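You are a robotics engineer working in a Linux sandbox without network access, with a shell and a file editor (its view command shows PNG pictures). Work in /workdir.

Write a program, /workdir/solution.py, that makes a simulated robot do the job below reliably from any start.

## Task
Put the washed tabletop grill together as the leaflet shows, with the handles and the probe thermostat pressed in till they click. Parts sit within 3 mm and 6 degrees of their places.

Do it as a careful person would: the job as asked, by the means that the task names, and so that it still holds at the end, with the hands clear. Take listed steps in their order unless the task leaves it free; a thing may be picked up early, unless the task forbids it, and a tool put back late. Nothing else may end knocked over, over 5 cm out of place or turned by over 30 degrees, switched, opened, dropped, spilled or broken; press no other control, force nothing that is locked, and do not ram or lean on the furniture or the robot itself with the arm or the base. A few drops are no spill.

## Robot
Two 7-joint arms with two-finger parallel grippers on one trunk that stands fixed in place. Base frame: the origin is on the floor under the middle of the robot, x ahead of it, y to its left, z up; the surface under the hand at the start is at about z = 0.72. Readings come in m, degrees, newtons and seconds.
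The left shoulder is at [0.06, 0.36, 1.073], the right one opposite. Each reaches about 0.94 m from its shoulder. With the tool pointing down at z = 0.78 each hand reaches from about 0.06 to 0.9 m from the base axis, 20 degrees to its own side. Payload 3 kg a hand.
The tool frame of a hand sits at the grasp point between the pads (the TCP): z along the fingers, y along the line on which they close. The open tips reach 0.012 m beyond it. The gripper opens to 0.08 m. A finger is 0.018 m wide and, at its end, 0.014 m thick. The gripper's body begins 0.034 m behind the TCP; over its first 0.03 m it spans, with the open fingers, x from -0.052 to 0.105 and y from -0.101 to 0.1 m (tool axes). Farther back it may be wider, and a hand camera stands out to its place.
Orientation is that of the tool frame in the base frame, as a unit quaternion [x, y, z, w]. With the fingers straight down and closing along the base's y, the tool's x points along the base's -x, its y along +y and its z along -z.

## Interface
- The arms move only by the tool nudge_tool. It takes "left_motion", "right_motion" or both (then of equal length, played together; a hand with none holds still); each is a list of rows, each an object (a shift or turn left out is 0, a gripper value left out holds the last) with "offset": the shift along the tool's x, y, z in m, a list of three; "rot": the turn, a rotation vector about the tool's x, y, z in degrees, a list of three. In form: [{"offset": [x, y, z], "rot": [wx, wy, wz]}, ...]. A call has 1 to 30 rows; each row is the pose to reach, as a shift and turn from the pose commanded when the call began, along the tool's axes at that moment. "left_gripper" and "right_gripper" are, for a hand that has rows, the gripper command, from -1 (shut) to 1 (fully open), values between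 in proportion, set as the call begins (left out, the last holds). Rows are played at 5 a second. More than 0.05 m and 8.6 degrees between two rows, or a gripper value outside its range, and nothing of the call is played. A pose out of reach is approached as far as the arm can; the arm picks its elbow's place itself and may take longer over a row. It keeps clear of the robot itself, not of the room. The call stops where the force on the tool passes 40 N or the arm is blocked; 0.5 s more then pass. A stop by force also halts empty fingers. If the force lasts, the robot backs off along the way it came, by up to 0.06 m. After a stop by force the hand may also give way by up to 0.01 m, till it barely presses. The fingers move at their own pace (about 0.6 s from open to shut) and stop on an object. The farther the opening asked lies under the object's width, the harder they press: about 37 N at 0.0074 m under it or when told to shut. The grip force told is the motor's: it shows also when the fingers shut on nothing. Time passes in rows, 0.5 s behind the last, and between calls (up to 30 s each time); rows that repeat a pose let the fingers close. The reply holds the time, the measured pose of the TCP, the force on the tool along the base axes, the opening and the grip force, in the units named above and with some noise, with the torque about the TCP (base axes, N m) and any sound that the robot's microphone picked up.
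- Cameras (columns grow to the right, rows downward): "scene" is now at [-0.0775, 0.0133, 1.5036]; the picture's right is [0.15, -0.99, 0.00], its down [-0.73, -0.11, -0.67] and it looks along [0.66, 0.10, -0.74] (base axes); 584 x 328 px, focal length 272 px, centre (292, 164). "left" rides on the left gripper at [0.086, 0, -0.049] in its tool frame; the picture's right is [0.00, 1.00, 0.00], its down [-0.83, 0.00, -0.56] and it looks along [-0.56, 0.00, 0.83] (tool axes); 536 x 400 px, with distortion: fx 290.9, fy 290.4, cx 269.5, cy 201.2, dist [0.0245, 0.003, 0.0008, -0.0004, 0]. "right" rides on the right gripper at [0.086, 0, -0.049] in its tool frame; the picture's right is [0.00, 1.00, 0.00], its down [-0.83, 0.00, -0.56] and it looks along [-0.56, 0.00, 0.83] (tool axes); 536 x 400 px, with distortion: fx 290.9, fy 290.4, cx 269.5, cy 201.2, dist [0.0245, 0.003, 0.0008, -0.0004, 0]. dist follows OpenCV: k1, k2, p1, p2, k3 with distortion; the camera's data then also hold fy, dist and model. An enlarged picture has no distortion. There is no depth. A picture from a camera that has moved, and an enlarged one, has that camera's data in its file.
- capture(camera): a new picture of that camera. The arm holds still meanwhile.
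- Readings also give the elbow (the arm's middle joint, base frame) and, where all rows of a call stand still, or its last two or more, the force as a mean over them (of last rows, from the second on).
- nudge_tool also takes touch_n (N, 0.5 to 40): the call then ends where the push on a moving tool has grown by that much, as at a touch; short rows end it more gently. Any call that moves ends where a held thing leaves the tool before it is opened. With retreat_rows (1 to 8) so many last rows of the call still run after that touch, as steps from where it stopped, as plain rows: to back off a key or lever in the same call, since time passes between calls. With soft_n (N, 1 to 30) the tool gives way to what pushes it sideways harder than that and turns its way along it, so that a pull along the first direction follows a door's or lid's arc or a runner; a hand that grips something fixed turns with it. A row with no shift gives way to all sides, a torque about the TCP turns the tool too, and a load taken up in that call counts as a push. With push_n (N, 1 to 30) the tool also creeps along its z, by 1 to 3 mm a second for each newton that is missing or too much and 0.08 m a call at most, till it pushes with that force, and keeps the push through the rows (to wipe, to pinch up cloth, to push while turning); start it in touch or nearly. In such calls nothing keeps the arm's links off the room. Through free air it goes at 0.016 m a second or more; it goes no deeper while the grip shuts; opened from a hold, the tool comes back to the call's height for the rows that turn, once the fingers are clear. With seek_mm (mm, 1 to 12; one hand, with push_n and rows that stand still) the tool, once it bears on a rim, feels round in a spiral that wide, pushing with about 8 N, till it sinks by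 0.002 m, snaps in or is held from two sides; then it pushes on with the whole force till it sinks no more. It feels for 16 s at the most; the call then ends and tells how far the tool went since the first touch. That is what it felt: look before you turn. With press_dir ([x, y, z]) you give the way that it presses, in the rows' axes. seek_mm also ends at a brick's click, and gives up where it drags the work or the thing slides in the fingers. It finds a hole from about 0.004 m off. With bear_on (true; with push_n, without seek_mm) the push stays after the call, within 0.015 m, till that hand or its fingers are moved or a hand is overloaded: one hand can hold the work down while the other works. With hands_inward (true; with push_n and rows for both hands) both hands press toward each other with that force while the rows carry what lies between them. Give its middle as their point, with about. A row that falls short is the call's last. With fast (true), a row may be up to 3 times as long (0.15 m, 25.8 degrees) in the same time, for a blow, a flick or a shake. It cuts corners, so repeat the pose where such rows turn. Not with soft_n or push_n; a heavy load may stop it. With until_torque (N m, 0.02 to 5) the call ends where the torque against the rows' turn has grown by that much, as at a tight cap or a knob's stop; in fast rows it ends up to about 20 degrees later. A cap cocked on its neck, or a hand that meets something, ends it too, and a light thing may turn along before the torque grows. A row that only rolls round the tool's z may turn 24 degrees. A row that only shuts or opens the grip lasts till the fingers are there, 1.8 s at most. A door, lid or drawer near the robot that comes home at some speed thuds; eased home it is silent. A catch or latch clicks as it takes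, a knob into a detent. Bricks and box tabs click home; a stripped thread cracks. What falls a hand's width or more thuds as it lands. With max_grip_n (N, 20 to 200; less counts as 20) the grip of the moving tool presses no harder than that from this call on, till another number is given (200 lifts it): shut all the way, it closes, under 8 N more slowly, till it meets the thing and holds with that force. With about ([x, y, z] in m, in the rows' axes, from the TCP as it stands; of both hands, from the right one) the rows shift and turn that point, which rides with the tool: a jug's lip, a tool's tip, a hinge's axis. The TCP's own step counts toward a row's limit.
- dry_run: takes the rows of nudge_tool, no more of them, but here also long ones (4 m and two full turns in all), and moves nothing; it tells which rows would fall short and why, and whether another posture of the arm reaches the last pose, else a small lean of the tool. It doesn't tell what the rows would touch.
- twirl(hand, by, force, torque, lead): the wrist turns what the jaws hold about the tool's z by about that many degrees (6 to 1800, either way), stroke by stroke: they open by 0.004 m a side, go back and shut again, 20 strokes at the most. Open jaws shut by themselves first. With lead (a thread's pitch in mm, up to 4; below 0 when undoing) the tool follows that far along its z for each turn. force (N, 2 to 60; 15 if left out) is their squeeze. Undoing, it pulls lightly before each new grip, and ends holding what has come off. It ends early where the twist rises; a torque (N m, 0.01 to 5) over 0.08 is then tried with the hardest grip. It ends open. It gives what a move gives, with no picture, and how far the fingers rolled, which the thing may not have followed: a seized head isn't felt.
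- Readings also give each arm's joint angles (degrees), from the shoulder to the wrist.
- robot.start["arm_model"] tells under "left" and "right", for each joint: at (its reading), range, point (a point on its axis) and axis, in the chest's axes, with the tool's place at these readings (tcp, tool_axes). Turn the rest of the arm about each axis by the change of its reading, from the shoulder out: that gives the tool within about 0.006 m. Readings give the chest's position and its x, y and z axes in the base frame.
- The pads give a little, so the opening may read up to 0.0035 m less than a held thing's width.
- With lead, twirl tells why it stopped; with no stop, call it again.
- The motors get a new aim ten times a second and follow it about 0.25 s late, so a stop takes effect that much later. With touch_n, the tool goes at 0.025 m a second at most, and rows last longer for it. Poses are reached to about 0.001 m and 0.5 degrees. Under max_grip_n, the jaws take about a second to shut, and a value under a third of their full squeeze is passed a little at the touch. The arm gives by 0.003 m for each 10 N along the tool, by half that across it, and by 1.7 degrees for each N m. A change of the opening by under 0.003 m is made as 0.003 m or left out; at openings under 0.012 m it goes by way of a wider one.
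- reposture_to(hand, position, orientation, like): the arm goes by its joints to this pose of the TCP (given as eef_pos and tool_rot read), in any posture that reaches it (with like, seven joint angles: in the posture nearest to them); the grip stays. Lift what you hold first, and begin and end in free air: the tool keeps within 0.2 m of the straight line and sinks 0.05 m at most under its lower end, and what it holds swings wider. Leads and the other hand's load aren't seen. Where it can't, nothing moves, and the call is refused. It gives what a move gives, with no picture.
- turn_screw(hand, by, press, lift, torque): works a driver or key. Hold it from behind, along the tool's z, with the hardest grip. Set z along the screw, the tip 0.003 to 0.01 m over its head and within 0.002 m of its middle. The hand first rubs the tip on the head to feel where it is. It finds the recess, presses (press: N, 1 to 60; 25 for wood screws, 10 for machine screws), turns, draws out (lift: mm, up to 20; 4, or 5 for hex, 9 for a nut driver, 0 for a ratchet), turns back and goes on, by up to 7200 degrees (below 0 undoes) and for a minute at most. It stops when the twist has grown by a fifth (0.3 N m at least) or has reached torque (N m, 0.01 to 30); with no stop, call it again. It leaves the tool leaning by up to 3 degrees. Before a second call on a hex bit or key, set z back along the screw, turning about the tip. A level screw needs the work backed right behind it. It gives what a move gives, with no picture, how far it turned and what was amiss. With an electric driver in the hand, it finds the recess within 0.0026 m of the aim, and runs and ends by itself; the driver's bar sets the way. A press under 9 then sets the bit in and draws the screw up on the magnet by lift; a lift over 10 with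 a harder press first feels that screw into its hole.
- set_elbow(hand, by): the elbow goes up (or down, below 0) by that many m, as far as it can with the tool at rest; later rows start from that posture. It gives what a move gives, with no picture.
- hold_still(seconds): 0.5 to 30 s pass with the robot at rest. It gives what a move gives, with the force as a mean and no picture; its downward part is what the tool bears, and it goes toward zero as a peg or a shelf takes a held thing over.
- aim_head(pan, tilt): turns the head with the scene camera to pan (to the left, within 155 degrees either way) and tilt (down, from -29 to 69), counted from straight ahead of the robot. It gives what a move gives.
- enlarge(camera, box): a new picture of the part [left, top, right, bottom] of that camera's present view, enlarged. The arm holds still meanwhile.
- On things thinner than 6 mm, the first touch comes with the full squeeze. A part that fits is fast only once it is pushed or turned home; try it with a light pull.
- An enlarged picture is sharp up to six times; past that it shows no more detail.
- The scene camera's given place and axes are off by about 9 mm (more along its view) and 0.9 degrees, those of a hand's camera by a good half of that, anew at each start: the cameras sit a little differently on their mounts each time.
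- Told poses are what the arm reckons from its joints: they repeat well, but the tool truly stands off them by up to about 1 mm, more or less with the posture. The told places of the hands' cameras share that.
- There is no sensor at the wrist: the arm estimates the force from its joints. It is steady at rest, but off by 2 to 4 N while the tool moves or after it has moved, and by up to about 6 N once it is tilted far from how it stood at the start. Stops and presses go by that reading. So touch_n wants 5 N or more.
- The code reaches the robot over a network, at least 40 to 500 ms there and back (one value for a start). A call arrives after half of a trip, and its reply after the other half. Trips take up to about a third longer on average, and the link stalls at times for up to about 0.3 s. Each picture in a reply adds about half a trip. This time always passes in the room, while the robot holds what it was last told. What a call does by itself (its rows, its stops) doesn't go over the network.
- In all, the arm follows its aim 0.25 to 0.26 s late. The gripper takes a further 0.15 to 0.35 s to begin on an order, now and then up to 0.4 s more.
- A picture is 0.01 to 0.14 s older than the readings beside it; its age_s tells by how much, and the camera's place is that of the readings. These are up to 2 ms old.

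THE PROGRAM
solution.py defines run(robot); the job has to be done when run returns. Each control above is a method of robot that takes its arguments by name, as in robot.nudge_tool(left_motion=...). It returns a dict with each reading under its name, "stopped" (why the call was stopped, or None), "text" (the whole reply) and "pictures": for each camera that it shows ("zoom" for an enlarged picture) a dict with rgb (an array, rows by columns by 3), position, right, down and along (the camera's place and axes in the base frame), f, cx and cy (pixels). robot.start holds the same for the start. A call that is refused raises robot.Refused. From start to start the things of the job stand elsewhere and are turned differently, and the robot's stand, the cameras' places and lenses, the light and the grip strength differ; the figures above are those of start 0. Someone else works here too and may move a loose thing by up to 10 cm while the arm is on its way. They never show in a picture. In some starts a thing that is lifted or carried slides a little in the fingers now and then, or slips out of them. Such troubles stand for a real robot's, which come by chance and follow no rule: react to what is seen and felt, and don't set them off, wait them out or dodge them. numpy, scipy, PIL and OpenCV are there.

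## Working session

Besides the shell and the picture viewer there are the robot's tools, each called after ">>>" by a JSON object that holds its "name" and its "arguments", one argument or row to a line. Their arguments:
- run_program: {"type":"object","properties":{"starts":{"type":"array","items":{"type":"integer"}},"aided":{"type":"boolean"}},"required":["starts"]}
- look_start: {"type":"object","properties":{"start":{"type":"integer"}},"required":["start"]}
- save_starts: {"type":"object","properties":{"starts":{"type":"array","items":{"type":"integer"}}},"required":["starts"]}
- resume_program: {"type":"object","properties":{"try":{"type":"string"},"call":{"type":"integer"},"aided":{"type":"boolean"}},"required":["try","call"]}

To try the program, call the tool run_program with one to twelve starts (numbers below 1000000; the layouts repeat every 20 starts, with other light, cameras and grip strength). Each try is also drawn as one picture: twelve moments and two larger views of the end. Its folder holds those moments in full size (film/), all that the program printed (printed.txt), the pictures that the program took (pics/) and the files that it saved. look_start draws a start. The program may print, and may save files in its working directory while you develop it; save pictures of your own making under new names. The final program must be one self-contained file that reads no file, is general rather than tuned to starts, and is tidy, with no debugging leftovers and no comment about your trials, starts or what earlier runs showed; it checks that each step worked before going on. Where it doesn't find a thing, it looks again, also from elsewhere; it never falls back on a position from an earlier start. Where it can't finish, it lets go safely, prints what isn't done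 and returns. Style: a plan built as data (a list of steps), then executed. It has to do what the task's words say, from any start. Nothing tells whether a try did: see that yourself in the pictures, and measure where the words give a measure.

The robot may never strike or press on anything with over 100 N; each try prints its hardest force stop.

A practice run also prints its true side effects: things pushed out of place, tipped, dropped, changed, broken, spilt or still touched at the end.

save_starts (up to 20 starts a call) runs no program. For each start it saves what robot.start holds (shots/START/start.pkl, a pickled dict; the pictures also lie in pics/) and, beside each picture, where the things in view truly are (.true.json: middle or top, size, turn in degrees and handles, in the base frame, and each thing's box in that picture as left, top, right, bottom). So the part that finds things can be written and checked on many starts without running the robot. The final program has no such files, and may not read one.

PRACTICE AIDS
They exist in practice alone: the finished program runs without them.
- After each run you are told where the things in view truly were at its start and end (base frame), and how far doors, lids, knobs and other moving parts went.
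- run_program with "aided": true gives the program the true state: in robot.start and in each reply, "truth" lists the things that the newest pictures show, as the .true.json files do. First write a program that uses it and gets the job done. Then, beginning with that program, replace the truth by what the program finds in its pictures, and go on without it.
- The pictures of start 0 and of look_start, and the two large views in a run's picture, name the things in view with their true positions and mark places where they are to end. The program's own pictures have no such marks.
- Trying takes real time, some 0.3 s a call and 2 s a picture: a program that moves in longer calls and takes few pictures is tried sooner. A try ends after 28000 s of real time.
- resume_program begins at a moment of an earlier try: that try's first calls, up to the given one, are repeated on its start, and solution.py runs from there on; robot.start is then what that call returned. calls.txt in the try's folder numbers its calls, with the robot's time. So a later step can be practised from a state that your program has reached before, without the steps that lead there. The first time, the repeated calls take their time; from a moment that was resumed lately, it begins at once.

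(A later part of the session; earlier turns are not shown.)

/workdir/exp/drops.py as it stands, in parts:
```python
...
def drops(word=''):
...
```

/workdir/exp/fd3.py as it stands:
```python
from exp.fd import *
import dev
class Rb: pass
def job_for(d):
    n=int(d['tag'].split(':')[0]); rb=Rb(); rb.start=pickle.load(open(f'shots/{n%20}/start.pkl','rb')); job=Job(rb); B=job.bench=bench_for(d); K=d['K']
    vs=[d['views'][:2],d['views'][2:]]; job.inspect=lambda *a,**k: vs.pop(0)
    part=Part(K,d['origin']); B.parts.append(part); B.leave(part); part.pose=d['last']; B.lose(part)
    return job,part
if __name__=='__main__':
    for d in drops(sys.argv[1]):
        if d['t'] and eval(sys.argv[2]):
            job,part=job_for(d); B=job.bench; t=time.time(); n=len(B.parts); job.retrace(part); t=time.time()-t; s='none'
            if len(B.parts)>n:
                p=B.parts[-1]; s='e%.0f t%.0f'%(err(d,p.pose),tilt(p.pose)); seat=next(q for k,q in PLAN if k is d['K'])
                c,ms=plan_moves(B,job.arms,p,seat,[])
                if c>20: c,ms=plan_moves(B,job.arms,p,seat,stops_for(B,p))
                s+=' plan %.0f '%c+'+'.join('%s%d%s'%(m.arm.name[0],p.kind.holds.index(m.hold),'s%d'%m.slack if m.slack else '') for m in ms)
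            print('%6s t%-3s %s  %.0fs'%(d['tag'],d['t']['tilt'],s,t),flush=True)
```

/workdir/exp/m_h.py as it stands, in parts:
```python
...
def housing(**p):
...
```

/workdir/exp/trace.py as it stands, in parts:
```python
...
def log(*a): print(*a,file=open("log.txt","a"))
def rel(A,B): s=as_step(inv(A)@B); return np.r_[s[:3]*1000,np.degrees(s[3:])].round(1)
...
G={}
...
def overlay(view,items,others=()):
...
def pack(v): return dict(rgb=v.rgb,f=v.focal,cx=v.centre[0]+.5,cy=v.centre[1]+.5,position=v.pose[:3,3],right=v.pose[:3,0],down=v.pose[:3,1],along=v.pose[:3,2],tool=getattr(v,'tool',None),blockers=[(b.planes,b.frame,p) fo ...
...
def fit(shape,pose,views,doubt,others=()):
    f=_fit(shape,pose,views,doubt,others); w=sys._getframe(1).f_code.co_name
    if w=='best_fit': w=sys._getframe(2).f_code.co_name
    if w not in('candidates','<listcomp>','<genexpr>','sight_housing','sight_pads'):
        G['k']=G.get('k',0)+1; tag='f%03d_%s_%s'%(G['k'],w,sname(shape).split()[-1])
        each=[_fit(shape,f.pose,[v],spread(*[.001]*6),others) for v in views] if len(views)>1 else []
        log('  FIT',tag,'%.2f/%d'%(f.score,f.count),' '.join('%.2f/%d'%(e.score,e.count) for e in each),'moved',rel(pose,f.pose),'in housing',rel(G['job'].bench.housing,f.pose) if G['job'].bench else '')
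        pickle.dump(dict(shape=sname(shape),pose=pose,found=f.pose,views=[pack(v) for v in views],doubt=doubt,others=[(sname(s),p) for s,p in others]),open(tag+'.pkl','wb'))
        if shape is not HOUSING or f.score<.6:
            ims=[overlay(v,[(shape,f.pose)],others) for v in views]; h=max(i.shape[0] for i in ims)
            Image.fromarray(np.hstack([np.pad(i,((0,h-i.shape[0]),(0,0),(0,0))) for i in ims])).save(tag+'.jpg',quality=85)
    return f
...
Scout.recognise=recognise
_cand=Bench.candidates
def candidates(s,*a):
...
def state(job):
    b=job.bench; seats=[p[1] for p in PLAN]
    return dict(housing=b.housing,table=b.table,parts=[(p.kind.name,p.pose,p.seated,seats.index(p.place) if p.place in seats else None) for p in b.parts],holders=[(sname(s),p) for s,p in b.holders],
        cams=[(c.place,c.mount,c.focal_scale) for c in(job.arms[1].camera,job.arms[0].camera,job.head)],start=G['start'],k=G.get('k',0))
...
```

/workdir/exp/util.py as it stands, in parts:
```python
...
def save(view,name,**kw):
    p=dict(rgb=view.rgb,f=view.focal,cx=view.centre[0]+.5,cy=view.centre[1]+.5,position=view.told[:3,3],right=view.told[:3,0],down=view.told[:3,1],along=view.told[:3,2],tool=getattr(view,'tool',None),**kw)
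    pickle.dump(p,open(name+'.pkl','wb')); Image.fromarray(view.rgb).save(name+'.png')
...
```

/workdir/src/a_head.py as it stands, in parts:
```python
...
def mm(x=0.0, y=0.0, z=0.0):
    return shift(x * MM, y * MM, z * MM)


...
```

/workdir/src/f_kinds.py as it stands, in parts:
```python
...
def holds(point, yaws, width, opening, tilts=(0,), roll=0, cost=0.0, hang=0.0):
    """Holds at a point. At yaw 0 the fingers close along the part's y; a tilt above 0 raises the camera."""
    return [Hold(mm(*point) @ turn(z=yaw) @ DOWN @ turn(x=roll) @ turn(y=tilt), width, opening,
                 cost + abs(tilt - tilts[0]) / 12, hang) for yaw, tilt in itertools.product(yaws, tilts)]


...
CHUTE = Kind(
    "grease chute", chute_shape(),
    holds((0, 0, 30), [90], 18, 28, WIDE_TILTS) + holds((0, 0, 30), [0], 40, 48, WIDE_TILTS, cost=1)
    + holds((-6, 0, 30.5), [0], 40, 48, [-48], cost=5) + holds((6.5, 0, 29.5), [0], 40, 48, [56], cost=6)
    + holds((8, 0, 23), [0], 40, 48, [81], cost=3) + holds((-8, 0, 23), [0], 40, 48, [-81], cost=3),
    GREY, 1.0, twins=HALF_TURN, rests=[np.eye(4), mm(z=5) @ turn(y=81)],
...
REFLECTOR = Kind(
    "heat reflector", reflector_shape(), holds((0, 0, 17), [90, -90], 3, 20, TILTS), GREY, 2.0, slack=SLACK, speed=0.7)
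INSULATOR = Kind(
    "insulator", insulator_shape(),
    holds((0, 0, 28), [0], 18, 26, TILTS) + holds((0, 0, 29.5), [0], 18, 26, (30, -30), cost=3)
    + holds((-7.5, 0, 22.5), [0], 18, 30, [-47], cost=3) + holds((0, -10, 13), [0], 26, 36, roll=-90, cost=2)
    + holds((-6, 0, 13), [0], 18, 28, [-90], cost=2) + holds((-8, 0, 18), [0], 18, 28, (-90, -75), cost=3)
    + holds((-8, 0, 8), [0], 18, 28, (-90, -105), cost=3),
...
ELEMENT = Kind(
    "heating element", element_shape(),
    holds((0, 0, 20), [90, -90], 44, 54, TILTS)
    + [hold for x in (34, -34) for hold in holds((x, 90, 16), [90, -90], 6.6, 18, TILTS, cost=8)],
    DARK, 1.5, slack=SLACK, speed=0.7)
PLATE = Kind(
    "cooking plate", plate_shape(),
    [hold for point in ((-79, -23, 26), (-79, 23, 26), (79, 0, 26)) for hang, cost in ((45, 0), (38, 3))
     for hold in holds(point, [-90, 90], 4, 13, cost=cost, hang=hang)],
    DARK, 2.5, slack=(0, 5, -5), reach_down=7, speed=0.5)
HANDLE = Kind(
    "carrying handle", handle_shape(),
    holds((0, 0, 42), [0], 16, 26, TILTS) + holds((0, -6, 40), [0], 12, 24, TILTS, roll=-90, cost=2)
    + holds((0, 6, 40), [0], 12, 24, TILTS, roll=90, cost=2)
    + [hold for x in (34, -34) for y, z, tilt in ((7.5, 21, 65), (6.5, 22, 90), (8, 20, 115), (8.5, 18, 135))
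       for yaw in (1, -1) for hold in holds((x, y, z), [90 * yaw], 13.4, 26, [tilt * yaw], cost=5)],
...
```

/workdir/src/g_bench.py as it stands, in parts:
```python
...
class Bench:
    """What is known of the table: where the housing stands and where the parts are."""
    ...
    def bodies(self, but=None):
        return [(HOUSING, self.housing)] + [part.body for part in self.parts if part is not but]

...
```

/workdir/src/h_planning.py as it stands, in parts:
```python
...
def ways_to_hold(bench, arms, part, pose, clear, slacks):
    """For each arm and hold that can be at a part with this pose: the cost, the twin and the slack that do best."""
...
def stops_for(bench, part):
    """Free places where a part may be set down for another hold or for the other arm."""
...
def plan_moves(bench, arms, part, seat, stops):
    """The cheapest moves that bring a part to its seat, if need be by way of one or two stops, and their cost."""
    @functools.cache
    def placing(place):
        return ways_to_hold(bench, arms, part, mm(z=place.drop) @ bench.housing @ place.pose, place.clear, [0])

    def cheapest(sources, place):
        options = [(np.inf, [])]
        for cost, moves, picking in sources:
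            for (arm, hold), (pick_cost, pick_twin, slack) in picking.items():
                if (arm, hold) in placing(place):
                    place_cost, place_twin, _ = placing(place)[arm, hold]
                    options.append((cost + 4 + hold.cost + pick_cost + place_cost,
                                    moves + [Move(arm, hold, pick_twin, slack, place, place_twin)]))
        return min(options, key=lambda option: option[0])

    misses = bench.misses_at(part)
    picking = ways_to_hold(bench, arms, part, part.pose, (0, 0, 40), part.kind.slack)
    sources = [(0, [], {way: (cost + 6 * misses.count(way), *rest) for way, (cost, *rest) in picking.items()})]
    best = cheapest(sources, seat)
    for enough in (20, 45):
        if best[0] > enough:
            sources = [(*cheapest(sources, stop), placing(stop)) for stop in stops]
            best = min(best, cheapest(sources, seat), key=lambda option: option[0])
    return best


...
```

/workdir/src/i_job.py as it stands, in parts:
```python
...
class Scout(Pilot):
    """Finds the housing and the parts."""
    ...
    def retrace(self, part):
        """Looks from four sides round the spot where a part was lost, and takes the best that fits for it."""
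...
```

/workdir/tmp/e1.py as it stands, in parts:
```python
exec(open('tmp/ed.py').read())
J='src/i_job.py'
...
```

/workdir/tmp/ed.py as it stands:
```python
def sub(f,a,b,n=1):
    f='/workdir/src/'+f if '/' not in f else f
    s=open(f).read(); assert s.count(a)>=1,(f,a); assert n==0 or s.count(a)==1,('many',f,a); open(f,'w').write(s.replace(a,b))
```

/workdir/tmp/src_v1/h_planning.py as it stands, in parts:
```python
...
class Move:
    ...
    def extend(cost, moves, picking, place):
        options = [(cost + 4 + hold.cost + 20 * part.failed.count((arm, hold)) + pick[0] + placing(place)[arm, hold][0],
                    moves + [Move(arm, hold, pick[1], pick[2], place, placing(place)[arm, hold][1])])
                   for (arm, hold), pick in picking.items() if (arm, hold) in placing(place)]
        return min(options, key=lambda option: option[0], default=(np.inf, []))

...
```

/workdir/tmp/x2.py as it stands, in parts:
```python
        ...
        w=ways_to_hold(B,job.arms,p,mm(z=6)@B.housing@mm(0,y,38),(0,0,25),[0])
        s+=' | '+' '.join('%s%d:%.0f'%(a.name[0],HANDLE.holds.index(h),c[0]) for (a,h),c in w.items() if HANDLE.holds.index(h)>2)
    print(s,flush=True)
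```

```bash
cd /workdir && cat > tmp/x3.py <<'E'
from exp.fd3 import *
for d in drops():
    if d['tag'] in sys.argv[1:]:
        job,part=job_for(d); job.retrace(part); B=job.bench; p=B.parts[-1]
        print(d['tag'],rel(B.housing,p.pose),[(q.kind.name,q.seated) for q in B.parts])
        f=lambda w:' '.join('%s%d:%.0f'%(a.name[0],HANDLE.holds.index(h),c[0]) for (a,h),c in w.items())
        print(' pick',f(ways_to_hold(B,job.arms,p,p.pose,(0,0,40),p.kind.slack)))
        for s in stops_for(B,p):
            print('  stop',rel(np.eye(4),s.pose),f(ways_to_hold(B,job.arms,p,mm(z=s.drop)@B.housing@s.pose,s.clear,[0])))
E
OMP_NUM_THREADS=1 ./py tmp/x3.py 3:03 9:03 2>&1 | cut -c1-220
```

```text
3:03 [  44.3 -219.9   25.6   77.2   81.8   64.5] [('cooking plate', False), ('heat reflector', False), ('long splash guard', False), ('sloped splash guard', False), ('sloped splash guard', False), ('grease cup', False), 
 pick r19:0 r20:0 r21:1 r22:1 l21:1 l22:1
  stop [  0. 153.  38.   0.   0.   0.] l0:0 l1:0 l2:0 l9:2 l17:2
  stop [   0. -153.   38.    0.    0.    0.] r0:0 r1:0 r2:0 r9:4 r17:3 l0:0 l1:0 l2:0
  stop [-153.   -87.5    7.    90.    -0.    -0. ] 
  stop [-175.6 -110.     7.    69.3   69.3   69.3] r12:3 r13:3 r15:8 r20:3 r21:5 l12:3 l20:3 l21:3 l23:9
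  stop [-153.  -132.6    7.     0.   127.3  127.3] 
  stop [-130.5 -110.     7.    69.3  -69.3  -69.3] 
  stop [-153.    22.6    7.    90.    -0.    -0. ] 
  stop [-175.6    0.     7.    69.3   69.3   69.3] r12:3 r13:3 r14:4 r15:4 r20:3 r21:3 r22:8 r23:6 l12:3 l20:3
  stop [-153.   -22.6    7.     0.   127.3  127.3] 
  stop [-130.5    0.     7.    69.3  -69.3  -69.3] 
  stop [-153.   132.6    7.    90.    -0.    -0. ] 
  stop [-175.6  110.     7.    69.3   69.3   69.3] r12:3 r13:3 r14:3 r15:3 r20:3 r21:3 r22:3 r23:3 l12:4 l20:3
  stop [-153.    87.5    7.     0.   127.3  127.3] 
  stop [-130.5  110.     7.    69.3  -69.3  -69.3] 
  stop [ -82.6 -330.    11.    69.3   69.3   69.3] r9:3 r10:3 l13:2
9:03 [  36.1 -403.4   71.6  123.1 -124.4    7.1] [('cooking plate', False), ('heat reflector', False), ('long splash guard', False), ('sloped splash guard', False), ('sloped splash guard', False), ('grease cup', False), 
 pick r16:1 r23:2 r24:0 l16:0 l24:1
  stop [  0. 153.  38.   0.   0.   0.] l0:0 l1:0 l2:0 l9:2 l17:2
  stop [   0. -153.   38.    0.    0.    0.] r0:0 r1:0 r2:0 l0:0 l1:0 l2:0
  stop [-152.9  -87.5    7.    90.    -0.    -0. ] 
  stop [-175.5 -110.     7.    69.3   69.3   69.3] r12:3 r13:3 r14:8 r15:4 r20:3 r21:3 r23:6 l12:4 l20:3 l21:9
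  stop [-152.9 -132.6    7.     0.   127.3  127.3] 
  stop [-130.4 -110.     7.    69.3  -69.3  -69.3] 
  stop [-152.9   22.5    7.    90.    -0.    -0. ] 
  stop [-175.5   -0.     7.    69.3   69.3   69.3] r12:3 r13:3 r14:4 r15:3 r20:3 r21:3 r22:6 r23:3 l12:7 l20:5
  stop [-152.9  -22.6    7.     0.   127.3  127.3] 
  stop [-130.4   -0.     7.    69.3  -69.3  -69.3] 
  stop [-152.9  132.5    7.    90.    -0.    -0. ] 
  stop [-175.5  110.     7.    69.3   69.3   69.3] r13:4 r14:4 r15:3 r20:3 r21:3 r22:3 r23:3 l12:9 l20:8
  stop [-152.9   87.4    7.     0.   127.3  127.3] 
  stop [-130.4  110.     7.    69.3  -69.3  -69.3] 
```

```bash
cd /workdir && python3 - <<'E'
exec(open('tmp/ed.py').read())
sub('src/h_planning.py','for enough in (20, 45):','for enough in (20, 45, 90):')
sub('src/h_planning.py','if need be by way of one or two stops, and their cost','if need be by way of up to three stops, and their cost')
sub('exp/fd3.py',"p=B.parts[-1]; s=","p=B.parts[-1]; B.parts=[q for q in B.parts if q is p or q.kind not in (PLATE,REFLECTOR,ELEMENT,CHUTE,INSULATOR)]; s=")
E
(OMP_NUM_THREADS=1 timeout 570 ./py exp/fd3.py handle "d['t']['tilt']>20" 2>&1 | cut -c1-200) & (OMP_NUM_THREADS=1 timeout 570 ./py exp/mc.py "[14]" "range(20)" 3 2>&1 | cut -c1-300); wait
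```

```text
probe thermostat 0 of 60 63s 
  1:03 t138 none  39s
  1:04 t61  none  22s
  3:03 t103 e2 t104 plan 28 r19+r17+l0  20s
  7:04 t103 e114 t1 plan 4 l0  20s
  9:03 t173 e2 t173 plan 42 r15+r20+l17+l0  18s
 11:04 t90  e155 t0 plan 8 r0+l0  21s
 13:03 t77  e1 t77 plan 19 r17+l0  33s
```

```bash
cd /workdir && python3 - <<'E'
exec(open('tmp/ed.py').read())
sub('exp/trace.py',"""    if w=='best_fit': w=sys._getframe(2).f_code.co_name
    if w not in('candidates','<listcomp>','<genexpr>','sight_housing','sight_pads'):""","""    d=1
    while w in('best_fit','refit'): d+=1; w=sys._getframe(d).f_code.co_name
    if w not in('candidates','<listcomp>','<genexpr>','sight_housing','sight_pads','fallen','polish','retrace'):""")
sub('exp/trace.py',"_cand=Bench.candidates","""_retrace=Scout.retrace
def retrace(s,part):
    t=time.time(); b=s.bench; n=len(b.parts); G['rt']=G.get('rt',0)+1; st=state(s); vs=[]; insp=s.inspect
    def inspect(*a,**k): o=insp(*a,**k); vs.extend(o); return o
    s.inspect=inspect
    try: _retrace(s,part)
    finally: del s.inspect
    pickle.dump(dict(state=st,kind=part.kind.name,last=part.pose,views=[pack(v) for v in vs],haunts=[(k.name,p) for k,p,_ in b.haunts]),open('rt%02d.pkl'%G['rt'],'wb'))
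    if vs: Image.fromarray(np.hstack([cv2.resize(overlay(v,[p.body for p in b.parts[n:]],b.bodies()[:n+1]),(536,400)) for v in vs])).save('rt%02d.jpg'%G['rt'],quality=85)
    log('  RETRACE',G['rt'],part.kind.name,'last',rel(b.housing,part.pose),'->',[(rel(b.housing,p.pose),p.place is not None) for p in b.parts[n:]],'%.0fs'%(time.time()-t))
Scout.retrace=retrace
_cand=Bench.candidates""")
E
grep -n "def best_fit" -A22 src/d_vision.py; cat exp/sumlog.py; cat exp/sl.sh
```

```text
167:def best_fit(shape, pose, views, doubt, wider, others, last=None):
168-    """A fit within the doubt, or, where this is clearly better, within so many times that round the last pose."""
169-    near = fit(shape, pose, views, doubt, others)
170-    if near.score > 0.85:
171-        return near
172-    far = fit(shape, pose if last is None else last, views, doubt * wider, others)
173-    return far if far.score > near.score + 0.07 else near
174-
175-
176-def edge_maps(view, centre, half, step):
177-    """For the picture laid flat on a level grid: how well edges answer in 24 directions, by their sign or not."""
178-    axis = (np.arange(4 * half + 2) - 2 * half - 0.5) * step / 2
179-    pixels = view.project(np.stack([*np.meshgrid(axis, axis), np.zeros((len(axis),) * 2)], -1) + centre)
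180-    inside = np.all((pixels > 2) & (pixels < view.size - 3), -1)
181-    pitch = step / 2 * view.focal / np.linalg.norm(view.pose[:3, 3] - centre)
182-    flat = view.sample(pixels, cv2.GaussianBlur(view.smooth, (0, 0), max(0.4 * pitch, 0.3)))
183-    dx, dy = (cv2.Sobel(flat, cv2.CV_32F, k, 1 - k, scale=1 / 8 / pitch) for k in (1, 0))
184-    dx, dy, power, *double = (cv2.resize(inside * image.sum(2), None, fx=0.5, fy=0.5, interpolation=cv2.INTER_AREA)
185-                              for image in (dx, dy, dx * dx + dy * dy, dx * dx - dy * dy, 2 * dx * dy))
186-    double = double / (power + (1.5 + 1.5 * view.grain) ** 2)
187-
188-    @functools.cache
189-    def answer(signed, sector):
import sys,glob,re
for d in sorted(glob.glob(sys.argv[1]),key=lambda d:int(d.split('start')[1])):
    L=open(d+'/log.txt').read().split('\n'); s=d.split('/')[-1]+':'; 
    for l in L:
        if l.startswith('STEP'): s+=' %s'%l.split()[1]
        elif l.startswith(' TAKE'): s+=l.split(' hold')[0].split()[-1][0]
        elif 'TROUBLE' in l: s+=' [%s]'%re.sub(r"TROUBLE|Lost\(|Trouble\(|'|\"|\)|the ","",l).strip()[:75]
        elif 'ISAT False' in l: s+='!'
        elif 'INSERT False' in l: s+='x'
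        elif 'seek<' in l: s+='s'
        elif 'thud' in l: s+='(thud)'
        elif l.startswith('END') or 'Error' in l: s+=' '+l
    print(s)
#!/bin/bash
# sl.sh run_start step [maxlines]
awk -v s="$2" '/^STEP/{on=($2==s)} on' runs/$1/log.txt | grep -v 'go<move\|follow_housing\|close_view' | sed 's/{.touch_n.: \([0-9]*\)}/T\1/; s/  */ /g; s/\[ /[/g; s/in housing/@/; s/np.float64//g; s/array//g' | cut -c1-${4:-200} | head -${3:-40}
```

```bash
cd /workdir && cat src/e_arm.py
```

```text
# ----------------------------------------------------------------------------------------------------------- arms

class Camera:
    """A camera on a carrier: a hand, or for the head camera the robot's base."""

    def __init__(self, robot, name, carrier):
        self.robot, self.name = robot, name
        self.first = View(robot.start["pictures"][name])
        self.place = inv(carrier) @ self.first.told
        self.mount = np.eye(4)
        self.focal_scale = 1.0

    def picture(self, carrier, points=None, most=5.0):
        frame = self.first.size
        low, high = np.zeros(2), frame.astype(float)
        if points is not None:
            local = apply(inv(carrier @ self.place @ self.mount), points)
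            pixels = self.first.focal * local[:, :2] / np.maximum(local[:, 2:], 0.02) + self.first.centre
            pixels = np.clip(pixels, low, high)
            size = frame * np.clip(np.max((np.ptp(pixels, axis=0) + 10) / frame), 1 / most, 1)
            low = np.clip((pixels.min(0) + pixels.max(0) - size) / 2, 0, frame - size)
            high = low + size
        box = [int(round(v)) for v in (*low, *high)]
        view = View(self.robot.enlarge(camera=self.name, box=box)["pictures"]["zoom"], self.mount)
        view.focal *= self.focal_scale
        return view


class Arm:
    """One arm with its hand and camera. Moves are given as poses of the tool in the base frame."""
    ROW_SHIFT, ROW_TURN = 0.044, 7.8

    def __init__(self, robot, name):
        self.robot, self.name = robot, name
        self.side = 1 if name == "left" else -1
        self.reply = robot.start
        model = robot.start["arm_model"][name]
        chest = shift(*robot.start["chest position"])
        chest[:3, :3] = np.array(robot.start["chest axes"]).T
        tool = shift(*model["tcp"])
        tool[:3, :3] = Rotation.from_matrix(np.array(model["tool_axes"]).T).as_matrix()
        self.rest_tool = chest @ tool
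        self.rest_angles = np.array(model["at"])
        self.points = apply(chest, model["point"])
        self.axes = unit(np.array(model["axis"])) @ chest[:3, :3].T
        self.limits = np.array(model["range"])
        self.camera = Camera(robot, name, self.pose)
        self.aim = None                 # the commanded pose, while the tool is pressed away from it
        self.load = None                # the part in the fingers
        self.hold = None                # how it was grasped
        self.grip = None                # its pose in the tool's frame
        self.clicked = False
        self.home = shift(0.42, 0.46 * self.side, 1.02) @ DOWN

    # kinematics

    def forward(self, angles):
        """The tool's pose, and the points and axes of the joints."""
        moved, points, axes = np.eye(4), np.zeros((7, 3)), np.zeros((7, 3))
        for i, change in enumerate(np.radians(angles - self.rest_angles)):
            points[i], axes[i] = moved[:3, :3] @ self.points[i] + moved[:3, 3], moved[:3, :3] @ self.axes[i]
            joint = np.eye(4)
            joint[:3, :3] = cv2.Rodrigues(self.axes[i] * change)[0]
            joint[:3, 3] = self.points[i] - joint[:3, :3] @ self.points[i]
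            moved = moved @ joint
        return moved @ self.rest_tool, points, axes

    def solve(self, pose):
        """The joint angles that reach a pose with the elbow up, or None."""
        towards = pose[:3, 3] - 0.2 * pose[:3, 2] - self.points[0]
        if np.linalg.norm(towards) > 0.83:
            return None
        swing = np.degrees(np.arctan2(towards[1], towards[0])) * self.axes[0, 2]
        angles = np.array([swing, 20.0, 0.0, 110.0, 0.0, 50.0, 0.0])
        reached, _, axes = self.forward(angles)
        rest = Rotation.from_matrix(pose[:3, :3] @ reached[:3, :3].T).as_quat()
        angles[6] = np.degrees(2 * np.arctan2(rest[:3] @ axes[6], rest[3]))
        pull = np.array([0, 0, 1, 0, 0.08, 0, 0]) * 3e-5
        for _ in range(30):
            reached, points, axes = self.forward(angles)
            error = np.r_[pose[:3, 3] - reached[:3, 3], cv2.Rodrigues(pose[:3, :3] @ reached[:3, :3].T)[0].ravel()]
            if np.linalg.norm(error) < 2e-4:
                middle = self.limits[6].mean()
                angles[6] = (angles[6] - middle + 180) % 360 - 180 + middle
                return angles
            slopes = np.c_[np.cross(axes, reached[:3, 3] - points), axes]
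            step = np.linalg.solve(slopes @ slopes.T + np.diag(pull + 5e-6), slopes @ error - pull * np.radians(angles))
            angles += np.degrees(step) * min(1, 0.5 / np.abs(step).max())
            angles[3] = max(angles[3], 29.0)
        return None

    def strain(self, pose):
        """How awkward a pose is: near zero where it is easy, infinite where it is not to be used."""
        angles = self.solve(pose)
        if angles is None:
            return np.inf
        room = np.minimum(angles - self.limits[:, 0], self.limits[:, 1] - angles)
        margins = np.array([room.min() - 3, (angles[3] - 38) * 0.8, angles[5] + 10, (115 - abs(angles[4])) * 0.6])
        return np.inf if margins.min() < 0 else float(np.sum((np.maximum(25 - margins, 0) / 12) ** 2))

    # readings

    @property
    def pose(self):
        pose = shift(*self.reply[self.name + "_eef_pos"])
        pose[:3, :3] = Rotation.from_quat(self.reply[self.name + "_tool_rot"]).as_matrix()
        return pose

    @property
    def angles(self):
        return np.array(self.reply[self.name + "_joint angles"])

    @property
    def force(self):
        return np.array(self.reply[self.name + "_wrist_force"])

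    @property
    def opening(self):
        return self.reply[self.name + "_finger_gap"] / MM

    @property
    def squeezes(self):
        return self.reply[self.name + "_gripper_force"] > 5

    def bodies(self, tool, gap=None):
        """The hand at a pose, with what it holds."""
        hand = [(finger_shape(round(self.opening if gap is None else gap)), tool), (PALM, tool)]
        return hand + ([(self.load.kind.shape, tool @ self.grip)] if self.load else [])

    def limbs(self):
        """The upper arm and the forearm where they are now."""
        shape, points = Shape(1000), self.forward(self.angles)[1] / MM
        shape.rod(points[1], points[3], 150)
        shape.rod(points[3], points[5], 130)
        return shape, np.eye(4)

    # moves

    def note(self, reply):
        """Takes in the reply to a move; returns why the move was stopped, if it was."""
        self.reply, self.aim = reply, None
        self.clicked |= bool(re.search(r"heard:.*(snap|click)", reply["text"]))
        if self.load:
            self.load.pose = self.pose @ self.grip
            if "left the tool" in (reply["stopped"] or ""):
                part, self.load = self.load, None
                raise Lost(part, "slipped out of the fingers")
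        return reply["stopped"]

    def play(self, poses, gap=None, **options):
        """Plays one call of rows; returns why it was stopped, if it was."""
        back = inv(self.pose if self.aim is None else self.aim)
        steps = [as_step(back @ pose) for pose in poses]
        options[self.name + "_motion"] = [{"offset": s[:3].tolist(), "rot": np.degrees(s[3:]).tolist()} for s in steps]
        if gap is not None:
            options[self.name + "_gripper"] = float(np.clip(2 * gap / OPEN - 1, -1, 1))
        try:
            stopped = self.note(self.robot.nudge_tool(**options))
        except self.robot.Refused as refusal:
            raise Trouble("a move of the %s hand was refused (%s)" % (self.name, refusal))
        pressed = np.linalg.norm(self.force) > 9 and apart(self.pose, poses[-1])[0] < 0.015
        if pressed and not stopped and "push_n" not in options:
            self.aim = poses[-1]
        return stopped

    def pace(self, path, speed=1.0):
        """Rows along a list of poses, which begin and end gently."""
        path = [self.pose] + list(path)
        steps = [as_step(inv(a) @ b) for a, b in zip(path, path[1:])]
        sizes = [max(np.linalg.norm(s[:3]) / self.ROW_SHIFT, np.degrees(np.linalg.norm(s[3:])) / self.ROW_TURN, 1e-6)
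                 for s in steps]
        marks = np.r_[0, np.cumsum(sizes)] / speed
        count = int(np.ceil(marks[-1] + 1))
        strides = np.ones(count)
        strides[[0, -1]] = 0.5
        poses = []
        for at in np.cumsum(strides) / strides.sum() * marks[-1]:
            i = min(np.searchsorted(marks, at, "right") - 1, len(steps) - 1)
            poses.append(path[i] @ as_pose(steps[i] * (at - marks[i]) / (marks[i + 1] - marks[i])))
        return poses

    def go(self, *path, speed=1.0, gap=None, rest=1, **options):
        """Moves along straight pieces through the poses; returns why it was stopped, if it was."""
        poses = self.pace(path, speed) + [path[-1]] * rest
        while poses:
            count = len(poses) if len(poses) <= 30 and self.short_turn(poses) else 20
            part, poses = poses[:count], poses[count:]
            stopped = self.play(part, gap, **options)
            if stopped:
                return stopped
            distance, angle = apart(self.pose, part[-1])
            if poses and (distance > 0.004 or angle > 0.5):
                if distance > 0.02 or angle > 5:
                    return "fell short"
                poses.insert(0, part[-1])
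        return None

    def short_turn(self, poses):
        return max(apart(self.pose, pose)[1] for pose in poses) < 170

    def move(self, *path, **options):
        """Like go, for a way that has to be free."""
        stopped = self.go(*path, **options)
        if stopped:
            raise Trouble("the %s hand could not go on (%s)" % (self.name, stopped))

    def settle(self, pose):
        """Goes gently to a pose, and once more if the joints have stuck short of it."""
        for _ in range(2):
            self.move(pose, speed=0.3)
            distance, angle = apart(self.pose, pose)
            if distance < 1 * MM and angle < 0.6:
                break

    def feel(self, pose, force, stride=1.2, expected=np.inf):
        """Creeps to a pose, by so many millimetres a row, till it is there or the push has grown by the force.

        The felt force is noisy, so a touch that comes more than the expected millimetres early is tried again.
        """
        stopped = self.go(pose, speed=stride * MM / self.ROW_SHIFT, touch_n=force)
        if stopped and apart(self.pose, pose)[0] > expected * MM:
            return self.feel(pose, force + 1, stride)
        return stopped

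    def seek(self, direction, force):
        """Feels round for the opening that the held part has missed, and pushes it in."""
        self.play([self.pose] * 3, push_n=force, seek_mm=4, press_dir=(direction @ self.pose[:3, :3]).tolist())

    def swing(self, tool, start, end):
        """Tips a hanging part up or down, from one share of its angle to another; tool is the pose at the first."""
        if not self.hold.hang:
            return tool
        level = tool @ self.grip @ inv(self.hold.tip(start))
        path = [level @ self.hold.tip(share) @ inv(self.grip) for share in np.linspace(start, end, 8)]
        self.go(*path[1:], speed=0.25, touch_n=20)
        return path[-1]

    def set_gap(self, gap):
        self.play([self.pose] * 4, gap)

    def route(self, pose, height):
        """A path at a height from over the tool to over a pose, on which the wrist turns as its joints allow."""
        start, goal = self.solve(self.pose), self.solve(pose)
        if goal is None:
            raise Trouble("a pose is out of the %s arm's reach" % self.name)
        start = self.angles if start is None else start
        a, b = self.pose[:3, 3], pose[:3, 3]
        a, b = np.r_[a[:2], max(a[2], height)], np.r_[b[:2], max(b[2], height)]
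        first, last = (inv(self.forward(angles)[0]) @ end for angles, end in ((start, self.pose), (goal, pose)))
        path = []
        for share in np.linspace(0, 1, 9):
            between = self.forward(start + (goal - start) * share)[0]
            between = between @ as_pose(as_step(first) * (1 - share) + as_step(last) * share)
            if self.load and self.hold.hang:
                between = turn(z=heading(between) - heading(self.pose)) @ self.pose
            between[:3, 3] = a + (b - a) * share
            path.append(between)
        return path

    def raise_elbow(self):
        """Brings the elbow back up if it has swung to a side."""
        angles = self.solve(self.pose)
        if angles is None:
            return
        if np.linalg.norm(self.forward(angles)[1][3] - self.forward(self.angles)[1][3]) > 0.06:
            self.note(self.robot.set_elbow(hand=self.name, by=0.2))

    # pictures

    def viewpoint(self, target, bearing, slant, distance, roll=0.0):
        """The tool pose from which the camera looks at a target, along a bearing and a slant from straight down."""
        eye = shift(*target) @ turn(z=bearing) @ turn(y=-slant) @ turn(z=90) @ turn(x=180) @ turn(z=roll)
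        return eye @ shift(z=-distance) @ inv(self.camera.place @ self.camera.mount)

    def picture(self, points=None):
        """An enlarged picture that takes in the points, or the camera's whole view."""
        view = self.camera.picture(self.pose, points)
        view.tool = view.told @ inv(self.camera.place)
        view.blockers = [(finger_shape(round(self.opening)), view.tool)]
        return view
```

```bash
cd /workdir && ./mk && python3 -c "import ast;ast.parse(open('solution.py').read())"
```

```text
(no output)
```

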